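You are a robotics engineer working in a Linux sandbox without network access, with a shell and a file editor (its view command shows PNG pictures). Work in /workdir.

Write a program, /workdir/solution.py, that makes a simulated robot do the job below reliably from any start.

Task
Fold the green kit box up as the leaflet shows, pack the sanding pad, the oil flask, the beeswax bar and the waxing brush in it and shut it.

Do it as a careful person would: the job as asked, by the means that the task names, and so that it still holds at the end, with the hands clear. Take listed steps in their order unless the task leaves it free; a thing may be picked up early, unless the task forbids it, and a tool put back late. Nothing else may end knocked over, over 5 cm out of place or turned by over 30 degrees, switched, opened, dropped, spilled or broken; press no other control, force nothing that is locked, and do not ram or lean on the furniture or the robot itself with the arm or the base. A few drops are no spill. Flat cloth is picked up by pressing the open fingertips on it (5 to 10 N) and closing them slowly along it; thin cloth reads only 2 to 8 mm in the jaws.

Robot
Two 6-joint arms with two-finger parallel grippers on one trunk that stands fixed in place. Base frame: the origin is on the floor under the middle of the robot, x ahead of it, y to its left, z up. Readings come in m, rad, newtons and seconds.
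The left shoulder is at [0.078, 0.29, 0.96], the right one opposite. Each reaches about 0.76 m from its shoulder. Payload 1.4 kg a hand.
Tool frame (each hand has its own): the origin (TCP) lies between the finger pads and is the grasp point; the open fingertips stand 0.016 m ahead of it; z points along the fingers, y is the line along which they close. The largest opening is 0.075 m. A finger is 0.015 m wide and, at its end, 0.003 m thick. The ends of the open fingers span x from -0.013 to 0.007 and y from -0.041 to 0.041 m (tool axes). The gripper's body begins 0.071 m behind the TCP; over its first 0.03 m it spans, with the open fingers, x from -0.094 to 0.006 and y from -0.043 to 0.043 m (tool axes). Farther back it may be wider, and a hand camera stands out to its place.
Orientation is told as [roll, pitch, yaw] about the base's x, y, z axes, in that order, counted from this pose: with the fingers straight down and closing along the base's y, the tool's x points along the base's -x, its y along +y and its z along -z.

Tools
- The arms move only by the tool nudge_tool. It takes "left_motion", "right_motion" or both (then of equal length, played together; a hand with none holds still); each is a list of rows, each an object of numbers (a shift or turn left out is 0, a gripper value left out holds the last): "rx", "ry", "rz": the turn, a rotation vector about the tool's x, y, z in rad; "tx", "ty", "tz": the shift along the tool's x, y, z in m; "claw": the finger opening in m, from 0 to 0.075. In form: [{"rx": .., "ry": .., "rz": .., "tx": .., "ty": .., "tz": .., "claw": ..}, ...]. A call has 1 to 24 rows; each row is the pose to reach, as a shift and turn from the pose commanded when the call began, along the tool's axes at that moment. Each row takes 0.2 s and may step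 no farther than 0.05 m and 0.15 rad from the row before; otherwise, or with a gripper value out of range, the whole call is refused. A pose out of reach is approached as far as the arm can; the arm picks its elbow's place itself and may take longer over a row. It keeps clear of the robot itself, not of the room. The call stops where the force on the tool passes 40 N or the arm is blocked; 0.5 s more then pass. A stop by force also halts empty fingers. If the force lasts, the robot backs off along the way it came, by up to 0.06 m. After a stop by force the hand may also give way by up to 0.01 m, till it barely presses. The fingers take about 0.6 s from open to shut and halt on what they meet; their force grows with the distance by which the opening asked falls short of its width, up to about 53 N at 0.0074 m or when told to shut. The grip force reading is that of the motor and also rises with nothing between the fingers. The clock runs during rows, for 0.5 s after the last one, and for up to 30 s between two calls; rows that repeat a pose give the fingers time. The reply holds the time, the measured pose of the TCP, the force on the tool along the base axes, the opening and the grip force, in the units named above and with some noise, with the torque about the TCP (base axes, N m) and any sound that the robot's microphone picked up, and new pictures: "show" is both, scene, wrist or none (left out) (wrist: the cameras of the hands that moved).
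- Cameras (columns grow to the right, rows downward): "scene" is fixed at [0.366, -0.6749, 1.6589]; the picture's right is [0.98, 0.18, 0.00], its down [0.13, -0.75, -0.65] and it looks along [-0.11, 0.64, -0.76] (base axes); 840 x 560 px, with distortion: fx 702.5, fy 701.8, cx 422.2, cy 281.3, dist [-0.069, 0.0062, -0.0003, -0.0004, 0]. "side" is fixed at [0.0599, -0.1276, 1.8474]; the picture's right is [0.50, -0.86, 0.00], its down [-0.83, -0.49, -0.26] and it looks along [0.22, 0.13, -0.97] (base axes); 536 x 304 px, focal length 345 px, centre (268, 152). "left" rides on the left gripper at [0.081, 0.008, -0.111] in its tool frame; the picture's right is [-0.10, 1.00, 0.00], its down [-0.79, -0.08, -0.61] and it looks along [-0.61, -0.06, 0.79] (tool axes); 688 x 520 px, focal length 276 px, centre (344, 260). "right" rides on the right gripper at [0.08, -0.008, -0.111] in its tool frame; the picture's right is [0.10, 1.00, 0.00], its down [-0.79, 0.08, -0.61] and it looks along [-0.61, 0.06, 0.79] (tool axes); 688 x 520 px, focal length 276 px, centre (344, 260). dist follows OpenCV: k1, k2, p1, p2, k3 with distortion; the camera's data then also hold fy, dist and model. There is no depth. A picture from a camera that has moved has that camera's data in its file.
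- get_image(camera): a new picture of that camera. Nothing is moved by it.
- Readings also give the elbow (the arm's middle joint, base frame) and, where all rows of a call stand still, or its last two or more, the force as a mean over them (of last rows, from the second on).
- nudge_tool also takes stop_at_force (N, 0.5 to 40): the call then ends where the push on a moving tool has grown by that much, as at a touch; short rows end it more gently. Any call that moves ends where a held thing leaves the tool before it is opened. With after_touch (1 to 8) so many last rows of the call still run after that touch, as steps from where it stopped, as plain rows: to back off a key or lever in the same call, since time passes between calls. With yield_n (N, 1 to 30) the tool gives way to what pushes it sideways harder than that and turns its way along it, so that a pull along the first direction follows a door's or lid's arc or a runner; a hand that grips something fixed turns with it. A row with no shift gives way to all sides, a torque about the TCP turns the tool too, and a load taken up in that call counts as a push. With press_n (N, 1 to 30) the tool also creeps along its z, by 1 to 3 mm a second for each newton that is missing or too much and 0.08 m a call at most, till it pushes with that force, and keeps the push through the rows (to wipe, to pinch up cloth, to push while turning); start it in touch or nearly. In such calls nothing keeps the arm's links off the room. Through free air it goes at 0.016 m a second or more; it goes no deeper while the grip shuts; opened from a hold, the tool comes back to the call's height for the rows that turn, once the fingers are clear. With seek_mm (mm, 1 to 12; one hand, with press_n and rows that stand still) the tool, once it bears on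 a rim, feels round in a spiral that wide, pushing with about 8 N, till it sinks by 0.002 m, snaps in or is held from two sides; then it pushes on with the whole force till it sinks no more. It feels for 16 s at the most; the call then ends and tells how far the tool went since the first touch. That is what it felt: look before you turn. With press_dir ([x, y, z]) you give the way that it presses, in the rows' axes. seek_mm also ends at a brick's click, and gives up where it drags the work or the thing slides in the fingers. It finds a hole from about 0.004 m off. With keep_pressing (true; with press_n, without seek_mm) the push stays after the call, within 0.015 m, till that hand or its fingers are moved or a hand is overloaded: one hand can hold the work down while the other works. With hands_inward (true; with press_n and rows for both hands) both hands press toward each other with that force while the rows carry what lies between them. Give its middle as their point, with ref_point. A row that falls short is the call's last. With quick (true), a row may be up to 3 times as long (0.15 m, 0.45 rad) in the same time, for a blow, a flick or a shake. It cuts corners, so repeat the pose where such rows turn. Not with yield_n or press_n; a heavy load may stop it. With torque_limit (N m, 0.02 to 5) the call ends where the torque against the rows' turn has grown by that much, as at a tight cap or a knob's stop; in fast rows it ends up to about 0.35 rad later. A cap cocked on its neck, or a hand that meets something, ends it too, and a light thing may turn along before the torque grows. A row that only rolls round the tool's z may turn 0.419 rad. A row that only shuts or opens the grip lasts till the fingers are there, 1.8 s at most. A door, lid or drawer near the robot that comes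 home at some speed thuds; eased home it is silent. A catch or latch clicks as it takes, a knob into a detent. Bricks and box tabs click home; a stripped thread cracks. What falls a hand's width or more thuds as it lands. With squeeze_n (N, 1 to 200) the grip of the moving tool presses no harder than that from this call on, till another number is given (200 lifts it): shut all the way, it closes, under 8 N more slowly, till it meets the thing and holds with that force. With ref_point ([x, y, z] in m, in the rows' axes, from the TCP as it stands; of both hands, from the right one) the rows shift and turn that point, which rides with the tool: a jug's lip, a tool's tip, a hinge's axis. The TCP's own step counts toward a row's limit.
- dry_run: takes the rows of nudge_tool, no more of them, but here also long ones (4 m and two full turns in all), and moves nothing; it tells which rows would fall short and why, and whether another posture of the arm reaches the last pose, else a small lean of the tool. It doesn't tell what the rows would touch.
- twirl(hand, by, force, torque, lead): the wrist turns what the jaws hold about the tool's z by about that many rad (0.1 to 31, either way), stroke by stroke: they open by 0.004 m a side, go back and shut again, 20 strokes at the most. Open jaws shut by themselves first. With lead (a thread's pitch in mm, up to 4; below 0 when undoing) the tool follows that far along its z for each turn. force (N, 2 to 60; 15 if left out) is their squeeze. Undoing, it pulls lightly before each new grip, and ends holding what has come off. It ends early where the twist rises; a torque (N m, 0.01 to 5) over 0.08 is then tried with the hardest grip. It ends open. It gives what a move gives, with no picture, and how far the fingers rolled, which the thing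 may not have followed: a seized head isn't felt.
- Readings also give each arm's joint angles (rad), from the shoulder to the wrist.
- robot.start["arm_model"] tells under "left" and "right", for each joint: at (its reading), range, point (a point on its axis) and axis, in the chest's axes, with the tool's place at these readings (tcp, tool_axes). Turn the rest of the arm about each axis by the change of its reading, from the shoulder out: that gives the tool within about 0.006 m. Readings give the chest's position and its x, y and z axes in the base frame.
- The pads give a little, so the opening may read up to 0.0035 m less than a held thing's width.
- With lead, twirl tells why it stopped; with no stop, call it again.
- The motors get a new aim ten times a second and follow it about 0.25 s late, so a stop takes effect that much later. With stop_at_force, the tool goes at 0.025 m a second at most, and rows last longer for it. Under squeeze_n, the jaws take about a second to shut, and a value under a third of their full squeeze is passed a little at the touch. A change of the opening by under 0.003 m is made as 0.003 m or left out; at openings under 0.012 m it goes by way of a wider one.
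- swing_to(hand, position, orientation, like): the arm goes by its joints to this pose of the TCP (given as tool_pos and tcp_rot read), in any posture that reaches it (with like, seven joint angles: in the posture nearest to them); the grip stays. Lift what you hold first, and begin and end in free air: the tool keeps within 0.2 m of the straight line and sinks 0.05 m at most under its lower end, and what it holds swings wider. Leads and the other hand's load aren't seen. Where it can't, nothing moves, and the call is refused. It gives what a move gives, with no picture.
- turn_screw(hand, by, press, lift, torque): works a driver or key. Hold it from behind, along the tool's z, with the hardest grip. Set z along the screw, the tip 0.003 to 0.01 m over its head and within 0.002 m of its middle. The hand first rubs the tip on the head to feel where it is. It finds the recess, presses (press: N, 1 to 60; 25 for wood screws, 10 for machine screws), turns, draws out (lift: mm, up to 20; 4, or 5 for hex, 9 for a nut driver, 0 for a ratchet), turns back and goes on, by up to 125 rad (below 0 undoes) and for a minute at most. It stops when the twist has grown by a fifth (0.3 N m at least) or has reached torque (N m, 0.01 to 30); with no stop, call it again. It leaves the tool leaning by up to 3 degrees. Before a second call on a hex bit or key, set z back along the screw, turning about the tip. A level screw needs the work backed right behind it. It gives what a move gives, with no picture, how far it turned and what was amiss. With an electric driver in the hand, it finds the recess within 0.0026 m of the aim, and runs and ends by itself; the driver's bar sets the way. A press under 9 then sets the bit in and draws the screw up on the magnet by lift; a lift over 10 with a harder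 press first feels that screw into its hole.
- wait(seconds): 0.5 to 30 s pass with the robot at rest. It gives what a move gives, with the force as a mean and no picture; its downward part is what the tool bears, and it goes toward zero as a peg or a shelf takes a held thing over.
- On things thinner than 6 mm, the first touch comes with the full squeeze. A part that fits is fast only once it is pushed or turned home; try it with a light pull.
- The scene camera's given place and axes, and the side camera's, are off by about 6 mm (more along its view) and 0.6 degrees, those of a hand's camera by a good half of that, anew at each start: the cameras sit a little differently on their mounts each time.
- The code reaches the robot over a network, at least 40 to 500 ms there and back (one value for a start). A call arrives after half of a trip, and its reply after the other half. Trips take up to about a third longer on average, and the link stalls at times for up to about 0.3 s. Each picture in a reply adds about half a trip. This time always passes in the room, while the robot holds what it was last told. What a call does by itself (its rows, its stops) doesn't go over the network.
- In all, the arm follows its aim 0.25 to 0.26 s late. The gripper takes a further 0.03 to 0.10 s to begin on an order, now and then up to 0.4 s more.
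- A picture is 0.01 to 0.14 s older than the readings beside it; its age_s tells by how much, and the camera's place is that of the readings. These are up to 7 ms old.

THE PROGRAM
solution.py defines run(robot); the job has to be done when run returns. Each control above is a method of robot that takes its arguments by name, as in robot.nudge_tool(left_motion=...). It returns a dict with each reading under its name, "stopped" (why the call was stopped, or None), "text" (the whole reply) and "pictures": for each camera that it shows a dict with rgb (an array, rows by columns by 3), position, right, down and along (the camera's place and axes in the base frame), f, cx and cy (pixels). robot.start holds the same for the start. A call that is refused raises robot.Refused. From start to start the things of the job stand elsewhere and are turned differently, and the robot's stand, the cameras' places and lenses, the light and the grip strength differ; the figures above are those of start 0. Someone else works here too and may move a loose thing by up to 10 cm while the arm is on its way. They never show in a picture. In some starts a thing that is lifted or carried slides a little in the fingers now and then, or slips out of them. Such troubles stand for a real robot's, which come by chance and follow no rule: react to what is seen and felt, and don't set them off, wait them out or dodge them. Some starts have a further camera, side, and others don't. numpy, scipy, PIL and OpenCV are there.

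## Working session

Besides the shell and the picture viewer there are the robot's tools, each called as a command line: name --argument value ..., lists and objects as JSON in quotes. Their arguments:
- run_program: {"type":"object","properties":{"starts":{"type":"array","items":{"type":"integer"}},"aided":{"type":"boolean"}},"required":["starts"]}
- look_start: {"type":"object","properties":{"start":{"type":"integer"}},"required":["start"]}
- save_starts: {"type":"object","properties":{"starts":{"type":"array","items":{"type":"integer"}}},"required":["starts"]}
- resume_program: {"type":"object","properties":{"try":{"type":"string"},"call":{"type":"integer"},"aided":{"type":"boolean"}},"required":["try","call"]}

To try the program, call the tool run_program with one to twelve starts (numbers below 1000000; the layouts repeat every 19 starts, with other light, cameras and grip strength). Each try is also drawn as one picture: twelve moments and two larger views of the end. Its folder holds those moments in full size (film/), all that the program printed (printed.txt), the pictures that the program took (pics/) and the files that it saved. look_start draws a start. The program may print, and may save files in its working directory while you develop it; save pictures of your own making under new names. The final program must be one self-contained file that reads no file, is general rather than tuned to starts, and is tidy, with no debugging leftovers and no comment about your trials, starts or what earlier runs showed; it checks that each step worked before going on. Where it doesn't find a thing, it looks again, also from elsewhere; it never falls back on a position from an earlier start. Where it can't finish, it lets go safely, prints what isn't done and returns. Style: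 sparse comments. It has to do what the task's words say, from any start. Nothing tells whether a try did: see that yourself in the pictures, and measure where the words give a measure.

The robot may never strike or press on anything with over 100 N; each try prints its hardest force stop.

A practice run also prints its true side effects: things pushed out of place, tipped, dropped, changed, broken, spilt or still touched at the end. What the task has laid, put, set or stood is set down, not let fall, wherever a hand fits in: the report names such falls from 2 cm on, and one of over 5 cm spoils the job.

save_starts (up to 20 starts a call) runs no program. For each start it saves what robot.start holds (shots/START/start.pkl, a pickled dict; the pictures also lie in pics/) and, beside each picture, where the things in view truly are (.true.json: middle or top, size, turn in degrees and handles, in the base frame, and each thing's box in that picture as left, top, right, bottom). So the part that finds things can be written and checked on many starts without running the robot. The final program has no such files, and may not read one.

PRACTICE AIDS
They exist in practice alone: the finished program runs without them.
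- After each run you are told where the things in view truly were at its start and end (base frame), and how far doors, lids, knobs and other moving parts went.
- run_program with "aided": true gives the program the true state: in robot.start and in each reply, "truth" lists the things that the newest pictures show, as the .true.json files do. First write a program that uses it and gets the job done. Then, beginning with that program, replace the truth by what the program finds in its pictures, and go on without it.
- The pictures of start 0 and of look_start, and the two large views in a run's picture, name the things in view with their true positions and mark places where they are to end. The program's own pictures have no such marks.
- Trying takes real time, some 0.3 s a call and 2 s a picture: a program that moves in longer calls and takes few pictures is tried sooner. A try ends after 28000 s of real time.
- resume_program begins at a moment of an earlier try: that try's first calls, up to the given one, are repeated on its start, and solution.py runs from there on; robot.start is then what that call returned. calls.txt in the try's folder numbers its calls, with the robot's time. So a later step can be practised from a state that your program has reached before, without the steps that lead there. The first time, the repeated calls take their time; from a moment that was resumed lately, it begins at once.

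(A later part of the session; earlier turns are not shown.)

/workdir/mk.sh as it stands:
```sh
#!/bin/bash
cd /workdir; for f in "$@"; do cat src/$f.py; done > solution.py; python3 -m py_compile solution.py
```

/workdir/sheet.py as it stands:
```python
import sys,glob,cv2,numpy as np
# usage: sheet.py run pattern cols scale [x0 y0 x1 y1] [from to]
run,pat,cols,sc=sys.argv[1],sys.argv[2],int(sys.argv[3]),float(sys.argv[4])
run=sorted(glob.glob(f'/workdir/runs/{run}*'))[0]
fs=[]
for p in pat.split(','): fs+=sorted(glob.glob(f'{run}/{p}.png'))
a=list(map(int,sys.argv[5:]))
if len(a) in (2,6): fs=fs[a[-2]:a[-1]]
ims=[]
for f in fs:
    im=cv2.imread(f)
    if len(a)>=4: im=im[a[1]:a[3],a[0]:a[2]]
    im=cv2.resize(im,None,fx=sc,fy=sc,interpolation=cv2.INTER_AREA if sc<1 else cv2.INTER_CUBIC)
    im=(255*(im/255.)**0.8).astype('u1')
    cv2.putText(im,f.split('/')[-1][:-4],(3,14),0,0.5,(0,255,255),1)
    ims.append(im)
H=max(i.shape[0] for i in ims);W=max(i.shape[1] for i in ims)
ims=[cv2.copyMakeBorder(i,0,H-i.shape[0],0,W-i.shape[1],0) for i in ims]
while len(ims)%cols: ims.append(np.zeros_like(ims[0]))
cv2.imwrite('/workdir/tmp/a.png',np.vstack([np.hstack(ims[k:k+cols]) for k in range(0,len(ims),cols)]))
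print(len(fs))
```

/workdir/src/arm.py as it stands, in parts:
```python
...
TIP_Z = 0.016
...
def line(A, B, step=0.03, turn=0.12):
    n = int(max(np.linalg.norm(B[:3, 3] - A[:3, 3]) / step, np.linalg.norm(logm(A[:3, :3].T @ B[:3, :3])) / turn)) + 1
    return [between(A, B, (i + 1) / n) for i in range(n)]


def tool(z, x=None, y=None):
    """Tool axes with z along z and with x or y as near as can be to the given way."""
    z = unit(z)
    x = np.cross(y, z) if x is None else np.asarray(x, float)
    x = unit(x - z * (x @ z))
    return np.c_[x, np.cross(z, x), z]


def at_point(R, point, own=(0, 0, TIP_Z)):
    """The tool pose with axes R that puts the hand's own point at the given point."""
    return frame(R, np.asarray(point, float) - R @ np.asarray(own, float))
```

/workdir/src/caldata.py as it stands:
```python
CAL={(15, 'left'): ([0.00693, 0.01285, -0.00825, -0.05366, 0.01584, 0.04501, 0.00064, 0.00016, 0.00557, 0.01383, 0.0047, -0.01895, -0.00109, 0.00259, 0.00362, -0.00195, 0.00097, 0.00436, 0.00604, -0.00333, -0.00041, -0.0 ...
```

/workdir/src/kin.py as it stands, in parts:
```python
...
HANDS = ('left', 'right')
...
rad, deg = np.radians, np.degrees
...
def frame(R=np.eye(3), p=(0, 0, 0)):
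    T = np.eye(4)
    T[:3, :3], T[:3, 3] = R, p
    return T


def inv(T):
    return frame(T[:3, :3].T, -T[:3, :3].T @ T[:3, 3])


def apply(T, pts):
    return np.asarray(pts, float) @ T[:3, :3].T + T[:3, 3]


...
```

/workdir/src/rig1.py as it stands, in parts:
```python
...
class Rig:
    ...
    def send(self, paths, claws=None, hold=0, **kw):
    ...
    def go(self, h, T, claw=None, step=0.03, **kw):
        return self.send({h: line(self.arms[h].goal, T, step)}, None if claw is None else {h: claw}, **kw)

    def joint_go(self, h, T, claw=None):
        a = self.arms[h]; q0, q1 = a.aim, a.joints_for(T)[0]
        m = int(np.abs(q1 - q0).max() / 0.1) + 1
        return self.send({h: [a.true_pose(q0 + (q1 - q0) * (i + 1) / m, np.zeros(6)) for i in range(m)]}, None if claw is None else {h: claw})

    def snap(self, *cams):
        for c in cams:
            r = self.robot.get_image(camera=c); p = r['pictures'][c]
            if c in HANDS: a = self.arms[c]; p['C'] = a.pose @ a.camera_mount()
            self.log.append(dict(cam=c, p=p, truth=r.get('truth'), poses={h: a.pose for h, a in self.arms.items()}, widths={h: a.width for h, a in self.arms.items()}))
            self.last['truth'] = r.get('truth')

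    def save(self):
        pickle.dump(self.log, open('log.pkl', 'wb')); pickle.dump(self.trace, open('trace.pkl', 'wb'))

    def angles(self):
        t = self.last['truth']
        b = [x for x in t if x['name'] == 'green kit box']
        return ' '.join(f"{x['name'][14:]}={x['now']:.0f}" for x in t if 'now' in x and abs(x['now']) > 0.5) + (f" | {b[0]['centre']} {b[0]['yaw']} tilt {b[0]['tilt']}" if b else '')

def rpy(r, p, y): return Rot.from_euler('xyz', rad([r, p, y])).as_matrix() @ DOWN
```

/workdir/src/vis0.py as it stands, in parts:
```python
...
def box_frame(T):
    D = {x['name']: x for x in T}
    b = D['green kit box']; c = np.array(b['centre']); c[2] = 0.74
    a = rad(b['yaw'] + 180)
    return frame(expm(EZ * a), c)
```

```bash
cd /workdir; cat > src/e2.py <<'EOF'

def run(robot):
    g = Rig(robot); S = 15
    for h in HANDS: g.arms[h].x, g.arms[h].mount = map(np.array, CAL[S, h])
    B = box_frame(robot.start['truth']); Bi = inv(B)
    L, Rr = g.arms['left'], g.arms['right']
    def tip(a, s=0): return apply(Bi @ a.pose, [0, s * a.width / 2, TIP_Z]) * 1000
    def rep(tag, a, s=0): print(tag, tip(a, s), tip(a, -s), 'F', Bi[:3, :3] @ a.force, 'grip', g.last[a.hand + '_grip_force'], g.angles())
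    V = lambda *v: B[:3, :3] @ np.array(v, float)
    g.go('left', frame(rpy(0,0,0), [0.28, 0.25, 0.92]), claw=0.075)
    RR = lambda al: tool([np.sin(rad(al)), 0, -np.cos(rad(al))], x=[0, 1, 0])
    R = RR(2)
    s = -1 if R[0, 1] > 0 else 1
    w = 0.075
    g.joint_go('left', B @ at_point(R, [-0.150, 0.0, 0.07], (0, s * w / 2, TIP_Z)), w)
    g.go('left', B @ at_point(R, [-0.150, 0.0, 0.012], (0, s * w / 2, TIP_Z)), hold=1)
    T = B @ at_point(R, [-0.150, 0.0, 0.0003], (0, s * w / 2, TIP_Z))
    g.send({'left': [T, (T, V(0, 0, -5)), (T, V(0, 0, -10))]}, hold=1); rep('down', L, s)
    g.send({'left': [(T, V(0, 0, -10))]}, {'left': 0.0}, hold=6, squeeze_n=6); rep('squeeze', L, s)
    g.snap('left')
    pin = tip(L, -s) / 1000
    for al in (-2, -6, -10, -15, -20, -25, -30, -35):
        T = B @ at_point(RR(al), pin, (0, -s * L.width / 2, TIP_Z))
        g.send({'left': [(T, V(0, 0, -10))]}, hold=1); rep(f'al {al}', L, s)
    g.snap('left', 'scene')
    g.send({'left': [(T, V(0, 0, -10))]}, {'left': 0.075}, hold=3); rep('open', L, s)
    g.go('left', B @ at_point(RR(0), [-0.11, 0, 0.08])); rep('up', L, s)
    R = tool([-0.1, np.sin(rad(30)), -np.cos(rad(30))], x=[0, -1, 0])
    B = box_frame(g.last['truth']); Bi = inv(B)
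    g.go('left', B @ at_point(RR(20), [-0.17, 0.03, 0.06]), 0.016)
    g.joint_go('right', B @ at_point(R, [0.06, -0.04, 0.08]), 0.0)
    g.go('right', B @ at_point(R, [0.06, -0.04, 0.012], (0.004, 0, TIP_Z)))
    H = B @ at_point(R, [0.06, -0.04, 0.004], (0.004, 0, TIP_Z))
    g.send({'right': [(H, V(0, 0, -f)) for f in (0, 5, 10, 16)]}); rep('hold', Rr)
    R = RR(30); own = (0, s * 0.008, TIP_Z)
    for top in (70, 90, 110, 130, 150):
        g.go('left', B @ at_point(R, [-0.16, 0.03, 0.02], own))
        g.go('left', B @ at_point(R, [-0.16, 0.03, 0.004], own))
        off = 0
        for t in list(range(0, top - 10, 20)) + [top] * 3:
            P = lambda t: [-0.0915 - 0.04 * np.cos(rad(t)), 0.03, 0.004 + 0.04 * np.sin(rad(t))]
            F = off * np.array([np.sin(rad(t)), 0, np.cos(rad(t))])
            g.send({'left': [(B @ at_point(R, P(t), own), V(*F))]}, hold=1)
            p = tip(L, s) / 1000; th = deg(np.arctan2(p[2] - 0.0015, -0.0915 - p[0])); off = np.clip(off + (t - 4 - th) * 0.12, 0, 6)
        rep(f'top {top} {off:.1f}', L, s)
        if top > 120: g.snap('scene')
        g.send({'left': [B @ at_point(R, [-0.0915 - 0.04 * np.cos(rad(t)), 0.03, 0.0015 + 0.04 * np.sin(rad(t))], own) for t in range(top, 10, -20)] + line(B @ at_point(R, [-0.13, 0.03, 0.012], own), B @ at_point(R, [-0.175, 0.03, 0.015], own))}, hold=1); print('back', g.angles())
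        g.last = robot.wait(seconds=5); print('wait', g.angles())
        if 'side' not in g.angles(): break
    g.snap('left', 'scene')
    g.save()
EOF
./mk.sh kin vis0 arm rig1 caldata e2
```

```text
(no output)
```

run_program --starts '[15]' --aided true

```text
start 15: the program ran to its end; ended at 57 s after 34 calls; force stops 0; side effects: care box is still touched; picture: runs/008_start15/film.png
truly, at the start (base frame, m): green kit box middle [0.437, 0.067, 0.741], turned 166.0 degrees; sanding pad middle [0.413, -0.312, 0.749], turned 79.0 degrees; green kit box inside top [0.437, 0.066, 0.743], turned 166.0 degrees; oil flask middle [0.683, -0.333, 0.749], turned 162.0 degrees; beeswax bar middle [0.541, -0.334, 0.749], turned 72.0 degrees; waxing brush middle [0.314, -0.339, 0.749], turned -85.0 degrees; green kit box right back ear middle [0.298, -0.001, 0.741], turned to 0.0 degrees (shut 90.0, open 0.0); green kit box right lid wing middle [0.285, -0.1, 0.741], turned to 0.0 degrees (shut 90.0, open 0.0); green kit box right side middle [0.322, 0.096, 0.741], turned to 0.0 degrees (shut 90.0, open 0.0); green kit box lid flap middle [0.368, -0.211, 0.741], turned to 0.0 degrees (shut 90.0, open 0.0); green kit box back wall middle [0.413, -0.031, 0.741], turned to -0.0 degrees (shut 90.0, open 0.0); green kit box lid middle [0.39, -0.123, 0.741], turned to -0.0 degrees (shut 90.0, open 0.0); green kit box right front ear middle [0.347, 0.193, 0.741], turned to -0.0 degrees (shut 90.0, open 0.0); green kit box left lid wing middle [0.493, -0.152, 0.741], turned to 0.0 degrees (shut 90.0, open 0.0); green kit box left back ear middle [0.527, -0.058, 0.741], turned to 0.0 degrees (shut 90.0, open 0.0); green kit box front wall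 middle [0.461, 0.165, 0.741], turned to -0.0 degrees (shut 90.0, open 0.0)
truly, at the end (base frame, m): green kit box middle [0.45, 0.075, 0.741], turned 168.0 degrees; sanding pad middle [0.413, -0.312, 0.749], turned 79.0 degrees; green kit box inside top [0.45, 0.073, 0.743], turned 168.0 degrees; oil flask middle [0.683, -0.333, 0.749], turned 162.0 degrees; beeswax bar middle [0.541, -0.334, 0.749], turned 72.0 degrees; waxing brush middle [0.314, -0.339, 0.749], turned -85.0 degrees; green kit box right side middle [0.335, 0.099, 0.742], turned to 0.2 degrees (shut 90.0, open 0.0); green kit box left side middle [0.566, 0.051, 0.742], turned to 0.1 degrees (shut 90.0, open 0.0); green kit box left back ear middle [0.545, -0.047, 0.742], turned to 0.2 degrees (shut 90.0, open 0.0); green kit box back wall middle [0.43, -0.024, 0.741], turned to 0.1 degrees (shut 90.0, open 0.0); green kit box right front ear middle [0.355, 0.197, 0.742], turned to 0.5 degrees (shut 90.0, open 0.0); green kit box right back ear middle [0.314, 0.001, 0.742], turned to 0.6 degrees (shut 90.0, open 0.0); green kit box left front ear middle [0.586, 0.149, 0.742], turned to 0.1 degrees (shut 90.0, open 0.0); green kit box front wall middle [0.471, 0.174, 0.742], turned to 0.4 degrees (shut 90.0, open 0.0); green kit box left lid wing middle [0.514, -0.142, 0.741], turned to 0.0 degrees (shut 90.0, open 0.0); green kit box lid middle [0.41, -0.117, 0.742], turned to -0.1 degrees (shut 90.0, open 0.0)
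truly, parts that move: green kit box right back ear turns from 90 (shut) to 0 (open) degrees: 0 at the start, 0 to 0.7 on the way, 0.6 at the end; green kit box right lid wing turns from 90 (shut) to 0 (open) degrees: 0 at the start, 0 to 0.2 on the way, 0.2 at the end; green kit box right side turns from 90 (shut) to 0 (open) degrees: 0 at the start, 0 to 9.6 on the way, 0.2 at the end; green kit box lid flap turns from 90 (shut) to 0 (open) degrees: 0 at the start, 0 to 0 on the way, 0 at the end; green kit box back wall turns from 90 (shut) to 0 (open) degrees: -0 at the start, -0 to 0.2 on the way, 0.1 at the end; green kit box lid turns from 90 (shut) to 0 (open) degrees: -0 at the start, -0.2 to -0 on the way, -0.1 at the end; green kit box right front ear turns from 90 (shut) to 0 (open) degrees: -0 at the start, -0 to 0.5 on the way, 0.5 at the end; green kit box left lid wing turns from 90 (shut) to 0 (open) degrees: 0 at the start, 0 to 0 on the way, 0 at the end
down [-153.1    0.9   -0.3] [-78.2   1.    1.8] F [-2.6  2.3 12.5] grip 0.0  | [0.437, 0.067, 0.741] 166.0 tilt 0
squeeze [-146.5    1.7   -0.1] [-80.1   1.5   2.2] F [-2.6  1.2 12.9] grip 6.3  | [0.435, 0.068, 0.741] 166.0 tilt 0
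al -2 [-146.9    0.5    4. ] [-80.5   0.2   1.8] F [-7.   2.1 11.1] grip 5.1 right side=5 | [0.435, 0.068, 0.741] 166.0 tilt 0
al -6 [-146.5    0.5    8.4] [-80.6   0.3   2. ] F [-6.1  0.2 10.9] grip 4.1 right side=10 | [0.435, 0.068, 0.741] 166.0 tilt 0
al -10 [-135.9   -0.    11.3] [-83.6  -0.2   2.3] F [-1.  -1.3 10.8] grip 0.1  | [0.435, 0.067, 0.741] 166.0 tilt 0
al -15 [-115.2   -0.6    9.5] [-88.5  -0.8   2.5] F [-6.4  0.7  9.1] grip 0.1  | [0.431, 0.068, 0.741] 167.0 tilt 0
al -20 [-98.8  -1.6   5.3] [-92.7  -1.6   2.9] F [-8.6  1.4  9.2] grip 0.1  | [0.427, 0.069, 0.741] 167.0 tilt 0
al -25 [-93.1  -2.1   2.2] [-93.1  -2.1   2.2] F [-8.2  0.3  7.5] grip 4.1  | [0.426, 0.07, 0.741] 167.0 tilt 0
LIMIT left [-35.5  73.   47.   91.6  10.3  69.3] -0.02088972710799153
LIMIT left [-35.5  73.   47.   91.6  10.3  69.3] -0.02088972710799153
al -30 [-92.4  -2.5   1.8] [-92.4  -2.5   1.8] F [-8.9  2.3  8.8] grip 4.0  | [0.426, 0.07, 0.741] 167.0 tilt 0
LIMIT left [-35.   84.4  26.2 105.9  11.5  70.7] -0.0027985139332979414
LIMIT left [-35.   84.4  26.2 105.9  11.5  70.7] -0.0027985139332979414
al -35 [-72.   -6.5  -8.1] [-72.   -6.5  -8.1] F [-2.2 -1.1 12.8] grip 4.1  | [0.458, 0.052, 0.741] 167.0 tilt 0
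LIMIT left [-35.   84.4  26.2 105.9  11.5  70.7] -0.0027985139332979414
LIMIT left [-35.   84.4  26.2 105.9  11.5  70.7] -0.0027985139332979414
LIMIT left [-35.   84.4  26.2 105.9  11.5  70.7] -0.0027985139332979414
LIMIT left [-35.   84.4  26.2 105.9  11.5  70.7] -0.0027985139332979414
open [-92.9 -19.8  37.1] [-29.1 -17.1   1. ] F [-5.8 -0.6 21.4] grip 0.2 right side=1 right back ear=1 | [0.478, 0.046, 0.741] 168.0 tilt 0
LIMIT left [-35.9  68.6  52.5  89.7  10.2  68.8] -0.028367582051870566
up [-157.3    4.7   73.3] [-82.3   5.   71.7] F [ 1.7  0.6 -2.7] grip 0.0 right back ear=1 | [0.45, 0.075, 0.742] 168.0 tilt 0
hold [ 58.  -38.9   3.1] [ 58.  -38.9   3.1] F [-5.4 -4.8 18.1] grip 42.1 right back ear=1 | [0.45, 0.075, 0.741] 168.0 tilt 0
top 70 0.0 [-102.    30.    42.5] [-89.1  30.1  50.1] F [-0.7 -0.6 -2.6] grip 0.0 right back ear=1 | [0.45, 0.075, 0.741] 168.0 tilt 0
back right back ear=1 | [0.45, 0.075, 0.741] 168.0 tilt 0
wait right back ear=1 | [0.45, 0.075, 0.741] 168.0 tilt 0
```

```bash
cd /workdir; head -13 runs/008_start15/printed.txt;  python3 sheet.py 008 'pics/*scene,pics/*left' 3 0.6
```

```text
down [-153.1    0.9   -0.3] [-78.2   1.    1.8] F [-2.6  2.3 12.5] grip 0.0  | [0.437, 0.067, 0.741] 166.0 tilt 0
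squeeze [-146.5    1.7   -0.1] [-80.1   1.5   2.2] F [-2.6  1.2 12.9] grip 6.3  | [0.435, 0.068, 0.741] 166.0 tilt 0
al -2 [-146.9    0.5    4. ] [-80.5   0.2   1.8] F [-7.   2.1 11.1] grip 5.1 right side=5 | [0.435, 0.068, 0.741] 166.0 tilt 0
al -6 [-146.5    0.5    8.4] [-80.6   0.3   2. ] F [-6.1  0.2 10.9] grip 4.1 right side=10 | [0.435, 0.068, 0.741] 166.0 tilt 0
al -10 [-135.9   -0.    11.3] [-83.6  -0.2   2.3] F [-1.  -1.3 10.8] grip 0.1  | [0.435, 0.067, 0.741] 166.0 tilt 0
al -15 [-115.2   -0.6    9.5] [-88.5  -0.8   2.5] F [-6.4  0.7  9.1] grip 0.1  | [0.431, 0.068, 0.741] 167.0 tilt 0
al -20 [-98.8  -1.6   5.3] [-92.7  -1.6   2.9] F [-8.6  1.4  9.2] grip 0.1  | [0.427, 0.069, 0.741] 167.0 tilt 0
al -25 [-93.1  -2.1   2.2] [-93.1  -2.1   2.2] F [-8.2  0.3  7.5] grip 4.1  | [0.426, 0.07, 0.741] 167.0 tilt 0
LIMIT left [-35.5  73.   47.   91.6  10.3  69.3] -0.02088972710799153
LIMIT left [-35.5  73.   47.   91.6  10.3  69.3] -0.02088972710799153
al -30 [-92.4  -2.5   1.8] [-92.4  -2.5   1.8] F [-8.9  2.3  8.8] grip 4.0  | [0.426, 0.07, 0.741] 167.0 tilt 0
LIMIT left [-35.   84.4  26.2 105.9  11.5  70.7] -0.0027985139332979414
LIMIT left [-35.   84.4  26.2 105.9  11.5  70.7] -0.0027985139332979414
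7
```

```bash
cd /workdir; ls; ls src runs tmp; cat mk.sh; wc -l src/*.py
```

```text
__pycache__
mk.sh
pics
runs
sheet.py
shots
solution.py
src
start0
tmp
runs:
002_start0
003_start15
003_start9
004_start15
005_start15
006_start15
007_start15
008_start15

src:
arm.py
caldata.py
e1.py
e2.py
kin.py
rig0.py
rig1.py
vis0.py

tmp:
a.png
avg.py
cal.pkl
cal.py
err.py
geo.py
m0.png
m1.png
m2.png
m3.png
m4.png
offcal.py
rect.py
t.py
tips.py
top.py
#!/bin/bash
cd /workdir; for f in "$@"; do cat src/$f.py; done > solution.py; python3 -m py_compile solution.py
   96 src/arm.py
    2 src/caldata.py
   37 src/e1.py
   51 src/e2.py
   95 src/kin.py
   51 src/rig0.py
   69 src/rig1.py
   70 src/vis0.py
  471 total
```

```bash
cd /workdir; cat src/kin.py src/arm.py src/rig1.py
```

```text
import numpy as np
import cv2
from scipy.spatial.transform import Rotation as Rot

HANDS = ('left', 'right')
EX, EY, EZ = np.eye(3)
DOWN = np.diag([-1.0, 1.0, -1.0])
rad, deg = np.radians, np.degrees


def unit(v):
    v = np.asarray(v, float)
    return v / np.linalg.norm(v)


def expm(w):
    return cv2.Rodrigues(np.asarray(w, float))[0]


def logm(R):
    return Rot.from_matrix(R).as_rotvec()


def frame(R=np.eye(3), p=(0, 0, 0)):
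    T = np.eye(4)
    T[:3, :3], T[:3, 3] = R, p
    return T


def inv(T):
    return frame(T[:3, :3].T, -T[:3, :3].T @ T[:3, 3])


def apply(T, pts):
    return np.asarray(pts, float) @ T[:3, :3].T + T[:3, 3]


def wrap(a):
    return (a + np.pi) % (2 * np.pi) - np.pi


# ---------------------------------------------------------------- arm kinematics
# joints: base yaw, shoulder, elbow, wrist pitch, wrist yaw, roll
UPPER, FORE, FORE_BEND, WRIST = 0.264, 0.2523, 0.2417, 0.074
TOOL_OFFSET = np.array([0.044, 0.0, 0.1667])
Q_LOW = np.array([-2.55, -1.53, 0.27, -1.535, -1.535, -2.059])
Q_HIGH = np.array([2.55, 2.05, 3.05, 1.535, 1.535, 2.059])
BASES = {'left': np.array([0.06, 0.3, 0.96]), 'right': np.array([0.06, -0.3, 0.96])}


def chain(hand, q):
    """The tool's pose, and a point and the axis of each joint."""
    R = expm(EZ * q[0])
    side = R[:, 1]
    pts = [BASES[hand], BASES[hand] + 0.02 * R[:, 0]]
    pts.append(pts[1] + UPPER * (R @ [np.sin(q[1]), 0, np.cos(q[1])]))
    a = q[1] + q[2] - FORE_BEND
    pts.append(pts[2] + FORE * (R @ [np.sin(a), 0, np.cos(a)]))
    R = R @ expm(EY * (q[1] + q[2] + q[3]))
    pts += 2 * [pts[3] + WRIST * R[:, 2]]
    axes = [EZ, side, side, side, R[:, 0]]
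    R = R @ expm(EX * q[4]) @ expm(EZ * q[5])
    axes.append(R[:, 2])
    return frame(R, pts[4] + R @ TOOL_OFFSET), np.array(pts), np.array(axes)


def fk(hand, q):
    return chain(hand, q)[0]


def ik(hand, T):
    """Joint angles of a tool pose, and the length by which the arm falls short (below 0: to spare)."""
    R = T[:3, :3]
    w = T[:3, 3] - R @ TOOL_OFFSET - BASES[hand]
    yaw = np.arctan2(w[1], w[0])
    L = expm(-EZ * yaw) @ R
    pitch = np.arctan2(L[0, 2], L[2, 2]) % (2 * np.pi)
    swing = -np.arcsin(np.clip(L[1, 2], -1, 1))
    roll = np.arctan2(L[1, 0], L[1, 1])
    r = np.hypot(w[0], w[1]) - 0.02 - WRIST * np.sin(pitch)
    h = w[2] - WRIST * np.cos(pitch)
    d = np.hypot(r, h)
    bend = np.arccos(np.clip((d * d - UPPER ** 2 - FORE ** 2) / (2 * UPPER * FORE), -1, 1))
    shoulder = np.arctan2(r, h) - np.arctan2(FORE * np.sin(bend), UPPER + FORE * np.cos(bend))
    elbow = bend + FORE_BEND
    return np.array([yaw, shoulder, elbow, pitch - shoulder - elbow, swing, roll]), d - UPPER - FORE


def jacobian(hand, q):
    T, pts, axes = chain(hand, q)
    return np.vstack([np.cross(axes, T[:3, 3] - pts).T, axes.T])


def read_pose(reply, hand):
    return frame(Rot.from_euler('xyz', reply[hand + '_tcp_rot']).as_matrix() @ DOWN, reply[hand + '_tool_pos'])


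# ---------------------------------------------------------------- true arm pose from the readings
FRICTION = np.array([4.5, 12.0, 10.0, 7.5, 7.5, 7.0]) / 1000
STIFFNESS = np.array([75.0, 75.0, 80.0, 14.0, 12.0, 10.0])
BACKLASH = np.array([3.4, 0.7, 0.3, 0.3, 0.8, 0.7]) / 1000
# joint offsets, sag per N m, base turn and shift, camera turn and shift
PRIOR_MEAN = np.r_[np.zeros(6), 0.001, 0.001, 0.01, 0.01, np.zeros(12)]
PRIOR_SD = np.r_[[0.015] * 3, [0.045] * 3, 0.001, 0.0015, 0.005, 0.008, [0.006] * 3, [0.003] * 3, [0.005] * 3, [0.003] * 3]
TIP_Z = 0.016


def gravity_torques(hand, q):
    T, pts, axes = chain(hand, q)
    mass = np.array([1.47, 0.98, 0.47, 0.4, 0.9])
    at = np.array([(pts[1] + pts[2]) / 2, (pts[2] + pts[3]) / 2, pts[3], pts[4], apply(T, [-0.044, 0, -0.11])])
    out = []
    for j in range(1, 5):
        lever = mass[j - 1:] @ (at[j - 1:] - pts[j])
        out.append(9.81 * (lever[0] * axes[j][1] - lever[1] * axes[j][0]))
    return np.array(out)


class Arm:
    def __init__(self, hand, start):
        self.hand = hand
        self.x = PRIOR_MEAN.copy()
        self.mount = inv(read_pose(start, hand)) @ cam_pose(start['pictures'][hand])
        self.claw = 0.075
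        self.resync(start)
        self.read(start)

    def resync(self, reply):
        self.cmd = read_pose(reply, self.hand)
        self.aim = self.spring = ik(self.hand, self.cmd)[0]
        self.way = np.zeros(6)

    def read(self, reply):
        self.q = ik(self.hand, read_pose(reply, self.hand))[0]
        self.lag = np.tanh((ik(self.hand, self.cmd)[0] - self.q) / 0.004)
        self.width = reply[self.hand + '_width']
        self.force = np.array(reply.get(self.hand + '_mean force', reply[self.hand + '_wrist_force']))

    def true_pose(self, q, lag, x=None, load=None):
        x = self.x if x is None else x
        load = gravity_torques(self.hand, q) if load is None else load
        return frame(expm(x[10:13]), x[13:16]) @ fk(self.hand, q + x[:6] + np.r_[0, x[6:10] * load, 0] - BACKLASH * lag)

    def camera_mount(self, x=None):
        x = self.x if x is None else x
        return self.mount @ frame(expm(x[16:19]), x[19:22])

    @property
    def pose(self):
        return self.true_pose(self.q, self.lag)

    @property
    def goal(self):
        return self.true_pose(self.aim, np.zeros(6))

    def joints_for(self, T):
        x = self.x
        q, short = ik(self.hand, inv(frame(expm(x[10:13]), x[13:16])) @ T)
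        return q - x[:6] - np.r_[0, x[6:10] * gravity_torques(self.hand, q), 0], short

    def command_for(self, q, push=None, point=(0, 0, TIP_Z)):
        """The pose to command so that the soft joints come to q, or push from there with that force."""
        spring = q
        if push is not None:
            T, pts, axes = chain(self.hand, q)
            spring = q + np.cross(axes, apply(T, point) - pts) @ push / STIFFNESS
        self.way = np.clip(self.way + (spring - self.spring) / 0.004, -1, 1)
        self.aim, self.spring = q, spring
        return fk(self.hand, np.clip(spring + (FRICTION + BACKLASH) * self.way, Q_LOW, Q_HIGH))


def between(A, B, t):
    return frame(A[:3, :3] @ expm(logm(A[:3, :3].T @ B[:3, :3]) * t), A[:3, 3] + (B[:3, 3] - A[:3, 3]) * t)


def line(A, B, step=0.03, turn=0.12):
    n = int(max(np.linalg.norm(B[:3, 3] - A[:3, 3]) / step, np.linalg.norm(logm(A[:3, :3].T @ B[:3, :3])) / turn)) + 1
    return [between(A, B, (i + 1) / n) for i in range(n)]


def tool(z, x=None, y=None):
    """Tool axes with z along z and with x or y as near as can be to the given way."""
    z = unit(z)
    x = np.cross(y, z) if x is None else np.asarray(x, float)
    x = unit(x - z * (x @ z))
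    return np.c_[x, np.cross(z, x), z]


def at_point(R, point, own=(0, 0, TIP_Z)):
    """The tool pose with axes R that puts the hand's own point at the given point."""
    return frame(R, np.asarray(point, float) - R @ np.asarray(own, float))

import pickle
np.set_printoptions(precision=1, suppress=True, linewidth=170)
class Rig:
    def __init__(self, robot):
        self.robot, self.last = robot, robot.start
        self.arms = {h: Arm(h, robot.start) for h in HANDS}
        self.log = []; self.trace = []

    def send(self, paths, claws=None, hold=0, **kw):
        n = max(len(p) for p in paths.values())
        cmds = {}
        for h, path in paths.items():
            a = self.arms[h]; cmds[h] = []
            for T in (list(path) + [path[-1]] * (n + hold))[:n + hold]:
                T, F = T if isinstance(T, tuple) else (T, None)
                q, short = a.joints_for(T)
                if short > -0.001 or (q < Q_LOW).any() or (q > Q_HIGH).any(): print('LIMIT', h, deg(q), short)
                cmds[h].append(a.command_for(q, F))
        steps = []; prev = {h: self.arms[h].cmd for h in paths}
        for i in range(n + hold):
            m = max(len(line(prev[h], cmds[h][i], 0.048, 0.145)) for h in paths)
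            steps += [{h: between(prev[h], cmds[h][i], (j + 1) / m) for h in paths} for j in range(m)]
            prev = {h: cmds[h][i] for h in paths}
        for k in range(0, len(steps), 24):
            args = {}
            for h in paths:
                a = self.arms[h]; rows = []
                for st in steps[k:k + 24]:
                    D = inv(a.cmd) @ st[h]
                    rows.append(dict(zip(('tx', 'ty', 'tz', 'rx', 'ry', 'rz'), map(float, np.r_[D[:3, 3], logm(D[:3, :3])]))))
                if claws and h in claws and k == 0:
                    rows[0]['claw'] = a.claw = float(claws[h])
                args[h + '_motion'] = rows
                a.cmd = st[h]
            self.last = self.robot.nudge_tool(**args, **kw)
            if self.last['stopped']:
                print('STOP', self.last['stopped'])
                for h in paths: self.arms[h].resync(self.last)
            for a in self.arms.values(): a.read(self.last)
            self.trace.append({h: dict(q=a.q, qc=ik(h, a.cmd)[0], F=a.force, T=self.last[h + '_torque'], w=a.width) for h, a in self.arms.items()})
            if 'sound' in self.last['text'] or 'heard' in self.last['text']: print([l for l in self.last['text'].split('\n') if 'sound' in l or 'heard' in l])
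            if self.last['stopped']: return False
        return True

    def go(self, h, T, claw=None, step=0.03, **kw):
        return self.send({h: line(self.arms[h].goal, T, step)}, None if claw is None else {h: claw}, **kw)

    def joint_go(self, h, T, claw=None):
        a = self.arms[h]; q0, q1 = a.aim, a.joints_for(T)[0]
        m = int(np.abs(q1 - q0).max() / 0.1) + 1
        return self.send({h: [a.true_pose(q0 + (q1 - q0) * (i + 1) / m, np.zeros(6)) for i in range(m)]}, None if claw is None else {h: claw})

    def snap(self, *cams):
        for c in cams:
            r = self.robot.get_image(camera=c); p = r['pictures'][c]
            if c in HANDS: a = self.arms[c]; p['C'] = a.pose @ a.camera_mount()
            self.log.append(dict(cam=c, p=p, truth=r.get('truth'), poses={h: a.pose for h, a in self.arms.items()}, widths={h: a.width for h, a in self.arms.items()}))
            self.last['truth'] = r.get('truth')

    def save(self):
        pickle.dump(self.log, open('log.pkl', 'wb')); pickle.dump(self.trace, open('trace.pkl', 'wb'))

    def angles(self):
        t = self.last['truth']
        b = [x for x in t if x['name'] == 'green kit box']
        return ' '.join(f"{x['name'][14:]}={x['now']:.0f}" for x in t if 'now' in x and abs(x['now']) > 0.5) + (f" | {b[0]['centre']} {b[0]['yaw']} tilt {b[0]['tilt']}" if b else '')

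def rpy(r, p, y): return Rot.from_euler('xyz', rad([r, p, y])).as_matrix() @ DOWN
```

```bash
cd /workdir; cat src/vis0.py src/e2.py; cat sheet.py
```

```text
from scipy.optimize import least_squares
from scipy.ndimage import map_coordinates
HALF = [(0, -309.4), (71.5, -309.4), (82, -265.9), (87.3, -265.9), (87.3, -259.5), (131.8, -242.4), (131.8, -183), (123.3, -166.5), (114.5, -152.8), (105.5, -142.3), (96, -136), (87.6, -134), (87.6, -128.5),
        (91.8, -128.5), (91.8, -72), (95, -72), (95, -131), (132.7, -131), (142.6, -112), (142.6, -72.2), (144.6, -72.2), (144.6, 72.2), (142.6, 72.2),
        (142.6, 112), (132.7, 131), (94.8, 131), (94.8, 72), (92.8, 72), (92.8, 128.4), (89, 128.4), (88.6, 134), (85.3, 186), (67.5, 186), (66, 189), (34, 189), (32.5, 186), (0, 186)]
SLOT = [(32, 65.5), (32, 69.8), (68.3, 69.8), (68.3, 65.5), (32, 65.5)]

def outline_samples(half=HALF, slot=SLOT, step=5.0):
    P, N, I = [], [], []
    k = 0
    for poly in (half, slot):
        poly = np.array(poly, float)
        for a, b in zip(poly[:-1], poly[1:]):
            L = np.linalg.norm(b - a); k += 1
            if L < 8: continue
            n = max(1, int((L - 5) / step))
            t = (2.5 + (np.arange(n) + .5) / n * (L - 5)) / L
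            for s in (1, -1):
                P.append((a + t[:, None] * (b - a)) * [s, 1]); N.append(np.tile(np.array([(b - a)[1], -(b - a)[0]]) / L * [s, 1], (n, 1))); I += [k - 1] * n
    P, N = np.vstack(P), np.vstack(N)
    return np.c_[P / 1000, np.full(len(P), 0.003)], np.c_[N, np.zeros(len(N))], np.array(I)

def cam_pose(p):
    R = np.c_[p['right'], p['down'], p['along']]
    u, _, v = np.linalg.svd(R)
    return frame(u @ v, p['position'])

def project(p, C, pts):
    q = (np.asarray(pts) - C[:3, 3]) @ C[:3, :3]
    z = np.maximum(q[..., 2], 1e-3)
    x, y = q[..., 0] / z, q[..., 1] / z
    if 'dist' in p:
        r2 = np.minimum(x * x + y * y, 2.0); k = p['dist']; f = 1 + k[0] * r2 + k[1] * r2 * r2
        x, y = x * f + 2 * k[2] * x * y + k[3] * (r2 + 2 * x * x), y * f + k[2] * (r2 + 2 * y * y) + 2 * k[3] * x * y
    return np.stack([x * p['f'] + p['cx'] - 0.5, y * p.get('fy', p['f']) + p['cy'] - 0.5], -1), q[..., 2]

def greenness(rgb):
    im = cv2.GaussianBlur(rgb.astype('f4'), (0, 0), 0.6)
    return (im[..., 1] - im[..., 0]) / (im[..., 1] + im[..., 0] + 10), im

def fit_flat(p, C, P, N, searches=(30, 30, 20, 12, 6, 4, 3, 3), mask=None):
    g, im = greenness(p['rgb']); H, W = g.shape
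    for it, S in enumerate(searches):
        uv, z = project(p, C, P); uv2, _ = project(p, C, P + 1e-4 * N); uv3, _ = project(p, C, P + 1e-4 * np.cross(N, EZ))
        t = uv3 - uv; t /= np.linalg.norm(t, axis=1)[:, None] + 1e-12; n = np.c_[t[:, 1], -t[:, 0]]; n *= np.sign(((uv2 - uv) * n).sum(1))[:, None]
        ok = (z > 0.02) & (uv[:, 0] > 4) & (uv[:, 0] < W - 5) & (uv[:, 1] > 4) & (uv[:, 1] < H - 5)
        s = np.arange(-S - 1, S + 1.01, 0.5)
        Q = uv[:, None] + s[None, :, None] * n[:, None]
        prof = map_coordinates(g, [Q[..., 1], Q[..., 0]], order=1, mode='nearest')
        d = prof[:, :-4] - prof[:, 4:]
        if mask is not None: d = d * (1 - map_coordinates(mask, [Q[:, 2:-2, 1], Q[:, 2:-2, 0]], order=0, mode='nearest'))
        d = d * (prof[:, :-4] > 0.1)
        j = np.clip((d * (1 - 0.4 * (s[2:-2] / S) ** 2)).argmax(1), 1, d.shape[1] - 2); i = np.arange(len(j))
        a, b, c = d[i, j - 1], d[i, j], d[i, j + 1]
        off = s[2:-2][j] + 0.5 * np.clip(0.5 * (a - c) / np.minimum(a - 2 * b + c, -1e-6), -1, 1)
        ok &= b > 0.08
        tgt = uv + off[:, None] * n
        def res(x):
            u, _ = project(p, C @ frame(expm(x[:3]), x[3:]), P[ok])
            return np.r_[((u - tgt[ok]) * n[ok]).sum(1), x[:3] / 0.03, x[3:] / 0.01]
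        r = least_squares(res, np.zeros(6), loss='cauchy', f_scale=max(0.5, S / 6), x_scale=[.01] * 3 + [.002] * 3, max_nfev=15)
        C = C @ frame(expm(r.x[:3]), r.x[3:])
    return C, ok, r.fun[:-6], tgt, n, np.linalg.inv(r.jac.T @ r.jac)

def box_frame(T):
    D = {x['name']: x for x in T}
    b = D['green kit box']; c = np.array(b['centre']); c[2] = 0.74
    a = rad(b['yaw'] + 180)
    return frame(expm(EZ * a), c)

def run(robot):
    g = Rig(robot); S = 15
    for h in HANDS: g.arms[h].x, g.arms[h].mount = map(np.array, CAL[S, h])
    B = box_frame(robot.start['truth']); Bi = inv(B)
    L, Rr = g.arms['left'], g.arms['right']
    def tip(a, s=0): return apply(Bi @ a.pose, [0, s * a.width / 2, TIP_Z]) * 1000
    def rep(tag, a, s=0): print(tag, tip(a, s), tip(a, -s), 'F', Bi[:3, :3] @ a.force, 'grip', g.last[a.hand + '_grip_force'], g.angles())
    V = lambda *v: B[:3, :3] @ np.array(v, float)
    g.go('left', frame(rpy(0,0,0), [0.28, 0.25, 0.92]), claw=0.075)
    RR = lambda al: tool([np.sin(rad(al)), 0, -np.cos(rad(al))], x=[0, 1, 0])
    R = RR(2)
    s = -1 if R[0, 1] > 0 else 1
    w = 0.075
    g.joint_go('left', B @ at_point(R, [-0.150, 0.0, 0.07], (0, s * w / 2, TIP_Z)), w)
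    g.go('left', B @ at_point(R, [-0.150, 0.0, 0.012], (0, s * w / 2, TIP_Z)), hold=1)
    T = B @ at_point(R, [-0.150, 0.0, 0.0003], (0, s * w / 2, TIP_Z))
    g.send({'left': [T, (T, V(0, 0, -5)), (T, V(0, 0, -10))]}, hold=1); rep('down', L, s)
    g.send({'left': [(T, V(0, 0, -10))]}, {'left': 0.0}, hold=6, squeeze_n=6); rep('squeeze', L, s)
    g.snap('left')
    pin = tip(L, -s) / 1000
    for al in (-2, -6, -10, -15, -20, -25, -30, -35):
        T = B @ at_point(RR(al), pin, (0, -s * L.width / 2, TIP_Z))
        g.send({'left': [(T, V(0, 0, -10))]}, hold=1); rep(f'al {al}', L, s)
    g.snap('left', 'scene')
    g.send({'left': [(T, V(0, 0, -10))]}, {'left': 0.075}, hold=3); rep('open', L, s)
    g.go('left', B @ at_point(RR(0), [-0.11, 0, 0.08])); rep('up', L, s)
    R = tool([-0.1, np.sin(rad(30)), -np.cos(rad(30))], x=[0, -1, 0])
    B = box_frame(g.last['truth']); Bi = inv(B)
    g.go('left', B @ at_point(RR(20), [-0.17, 0.03, 0.06]), 0.016)
    g.joint_go('right', B @ at_point(R, [0.06, -0.04, 0.08]), 0.0)
    g.go('right', B @ at_point(R, [0.06, -0.04, 0.012], (0.004, 0, TIP_Z)))
    H = B @ at_point(R, [0.06, -0.04, 0.004], (0.004, 0, TIP_Z))
    g.send({'right': [(H, V(0, 0, -f)) for f in (0, 5, 10, 16)]}); rep('hold', Rr)
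    R = RR(30); own = (0, s * 0.008, TIP_Z)
    for top in (70, 90, 110, 130, 150):
        g.go('left', B @ at_point(R, [-0.16, 0.03, 0.02], own))
        g.go('left', B @ at_point(R, [-0.16, 0.03, 0.004], own))
        off = 0
        for t in list(range(0, top - 10, 20)) + [top] * 3:
            P = lambda t: [-0.0915 - 0.04 * np.cos(rad(t)), 0.03, 0.004 + 0.04 * np.sin(rad(t))]
            F = off * np.array([np.sin(rad(t)), 0, np.cos(rad(t))])
            g.send({'left': [(B @ at_point(R, P(t), own), V(*F))]}, hold=1)
            p = tip(L, s) / 1000; th = deg(np.arctan2(p[2] - 0.0015, -0.0915 - p[0])); off = np.clip(off + (t - 4 - th) * 0.12, 0, 6)
        rep(f'top {top} {off:.1f}', L, s)
        if top > 120: g.snap('scene')
        g.send({'left': [B @ at_point(R, [-0.0915 - 0.04 * np.cos(rad(t)), 0.03, 0.0015 + 0.04 * np.sin(rad(t))], own) for t in range(top, 10, -20)] + line(B @ at_point(R, [-0.13, 0.03, 0.012], own), B @ at_point(R, [-0.175, 0.03, 0.015], own))}, hold=1); print('back', g.angles())
        g.last = robot.wait(seconds=5); print('wait', g.angles())
        if 'side' not in g.angles(): break
    g.snap('left', 'scene')
    g.save()
import sys,glob,cv2,numpy as np
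# usage: sheet.py run pattern cols scale [x0 y0 x1 y1] [from to]
run,pat,cols,sc=sys.argv[1],sys.argv[2],int(sys.argv[3]),float(sys.argv[4])
run=sorted(glob.glob(f'/workdir/runs/{run}*'))[0]
fs=[]
for p in pat.split(','): fs+=sorted(glob.glob(f'{run}/{p}.png'))
a=list(map(int,sys.argv[5:]))
if len(a) in (2,6): fs=fs[a[-2]:a[-1]]
ims=[]
for f in fs:
    im=cv2.imread(f)
    if len(a)>=4: im=im[a[1]:a[3],a[0]:a[2]]
    im=cv2.resize(im,None,fx=sc,fy=sc,interpolation=cv2.INTER_AREA if sc<1 else cv2.INTER_CUBIC)
    im=(255*(im/255.)**0.8).astype('u1')
    cv2.putText(im,f.split('/')[-1][:-4],(3,14),0,0.5,(0,255,255),1)
    ims.append(im)
H=max(i.shape[0] for i in ims);W=max(i.shape[1] for i in ims)
ims=[cv2.copyMakeBorder(i,0,H-i.shape[0],0,W-i.shape[1],0) for i in ims]
while len(ims)%cols: ims.append(np.zeros_like(ims[0]))
cv2.imwrite('/workdir/tmp/a.png',np.vstack([np.hstack(ims[k:k+cols]) for k in range(0,len(ims),cols)]))
print(len(fs))
```

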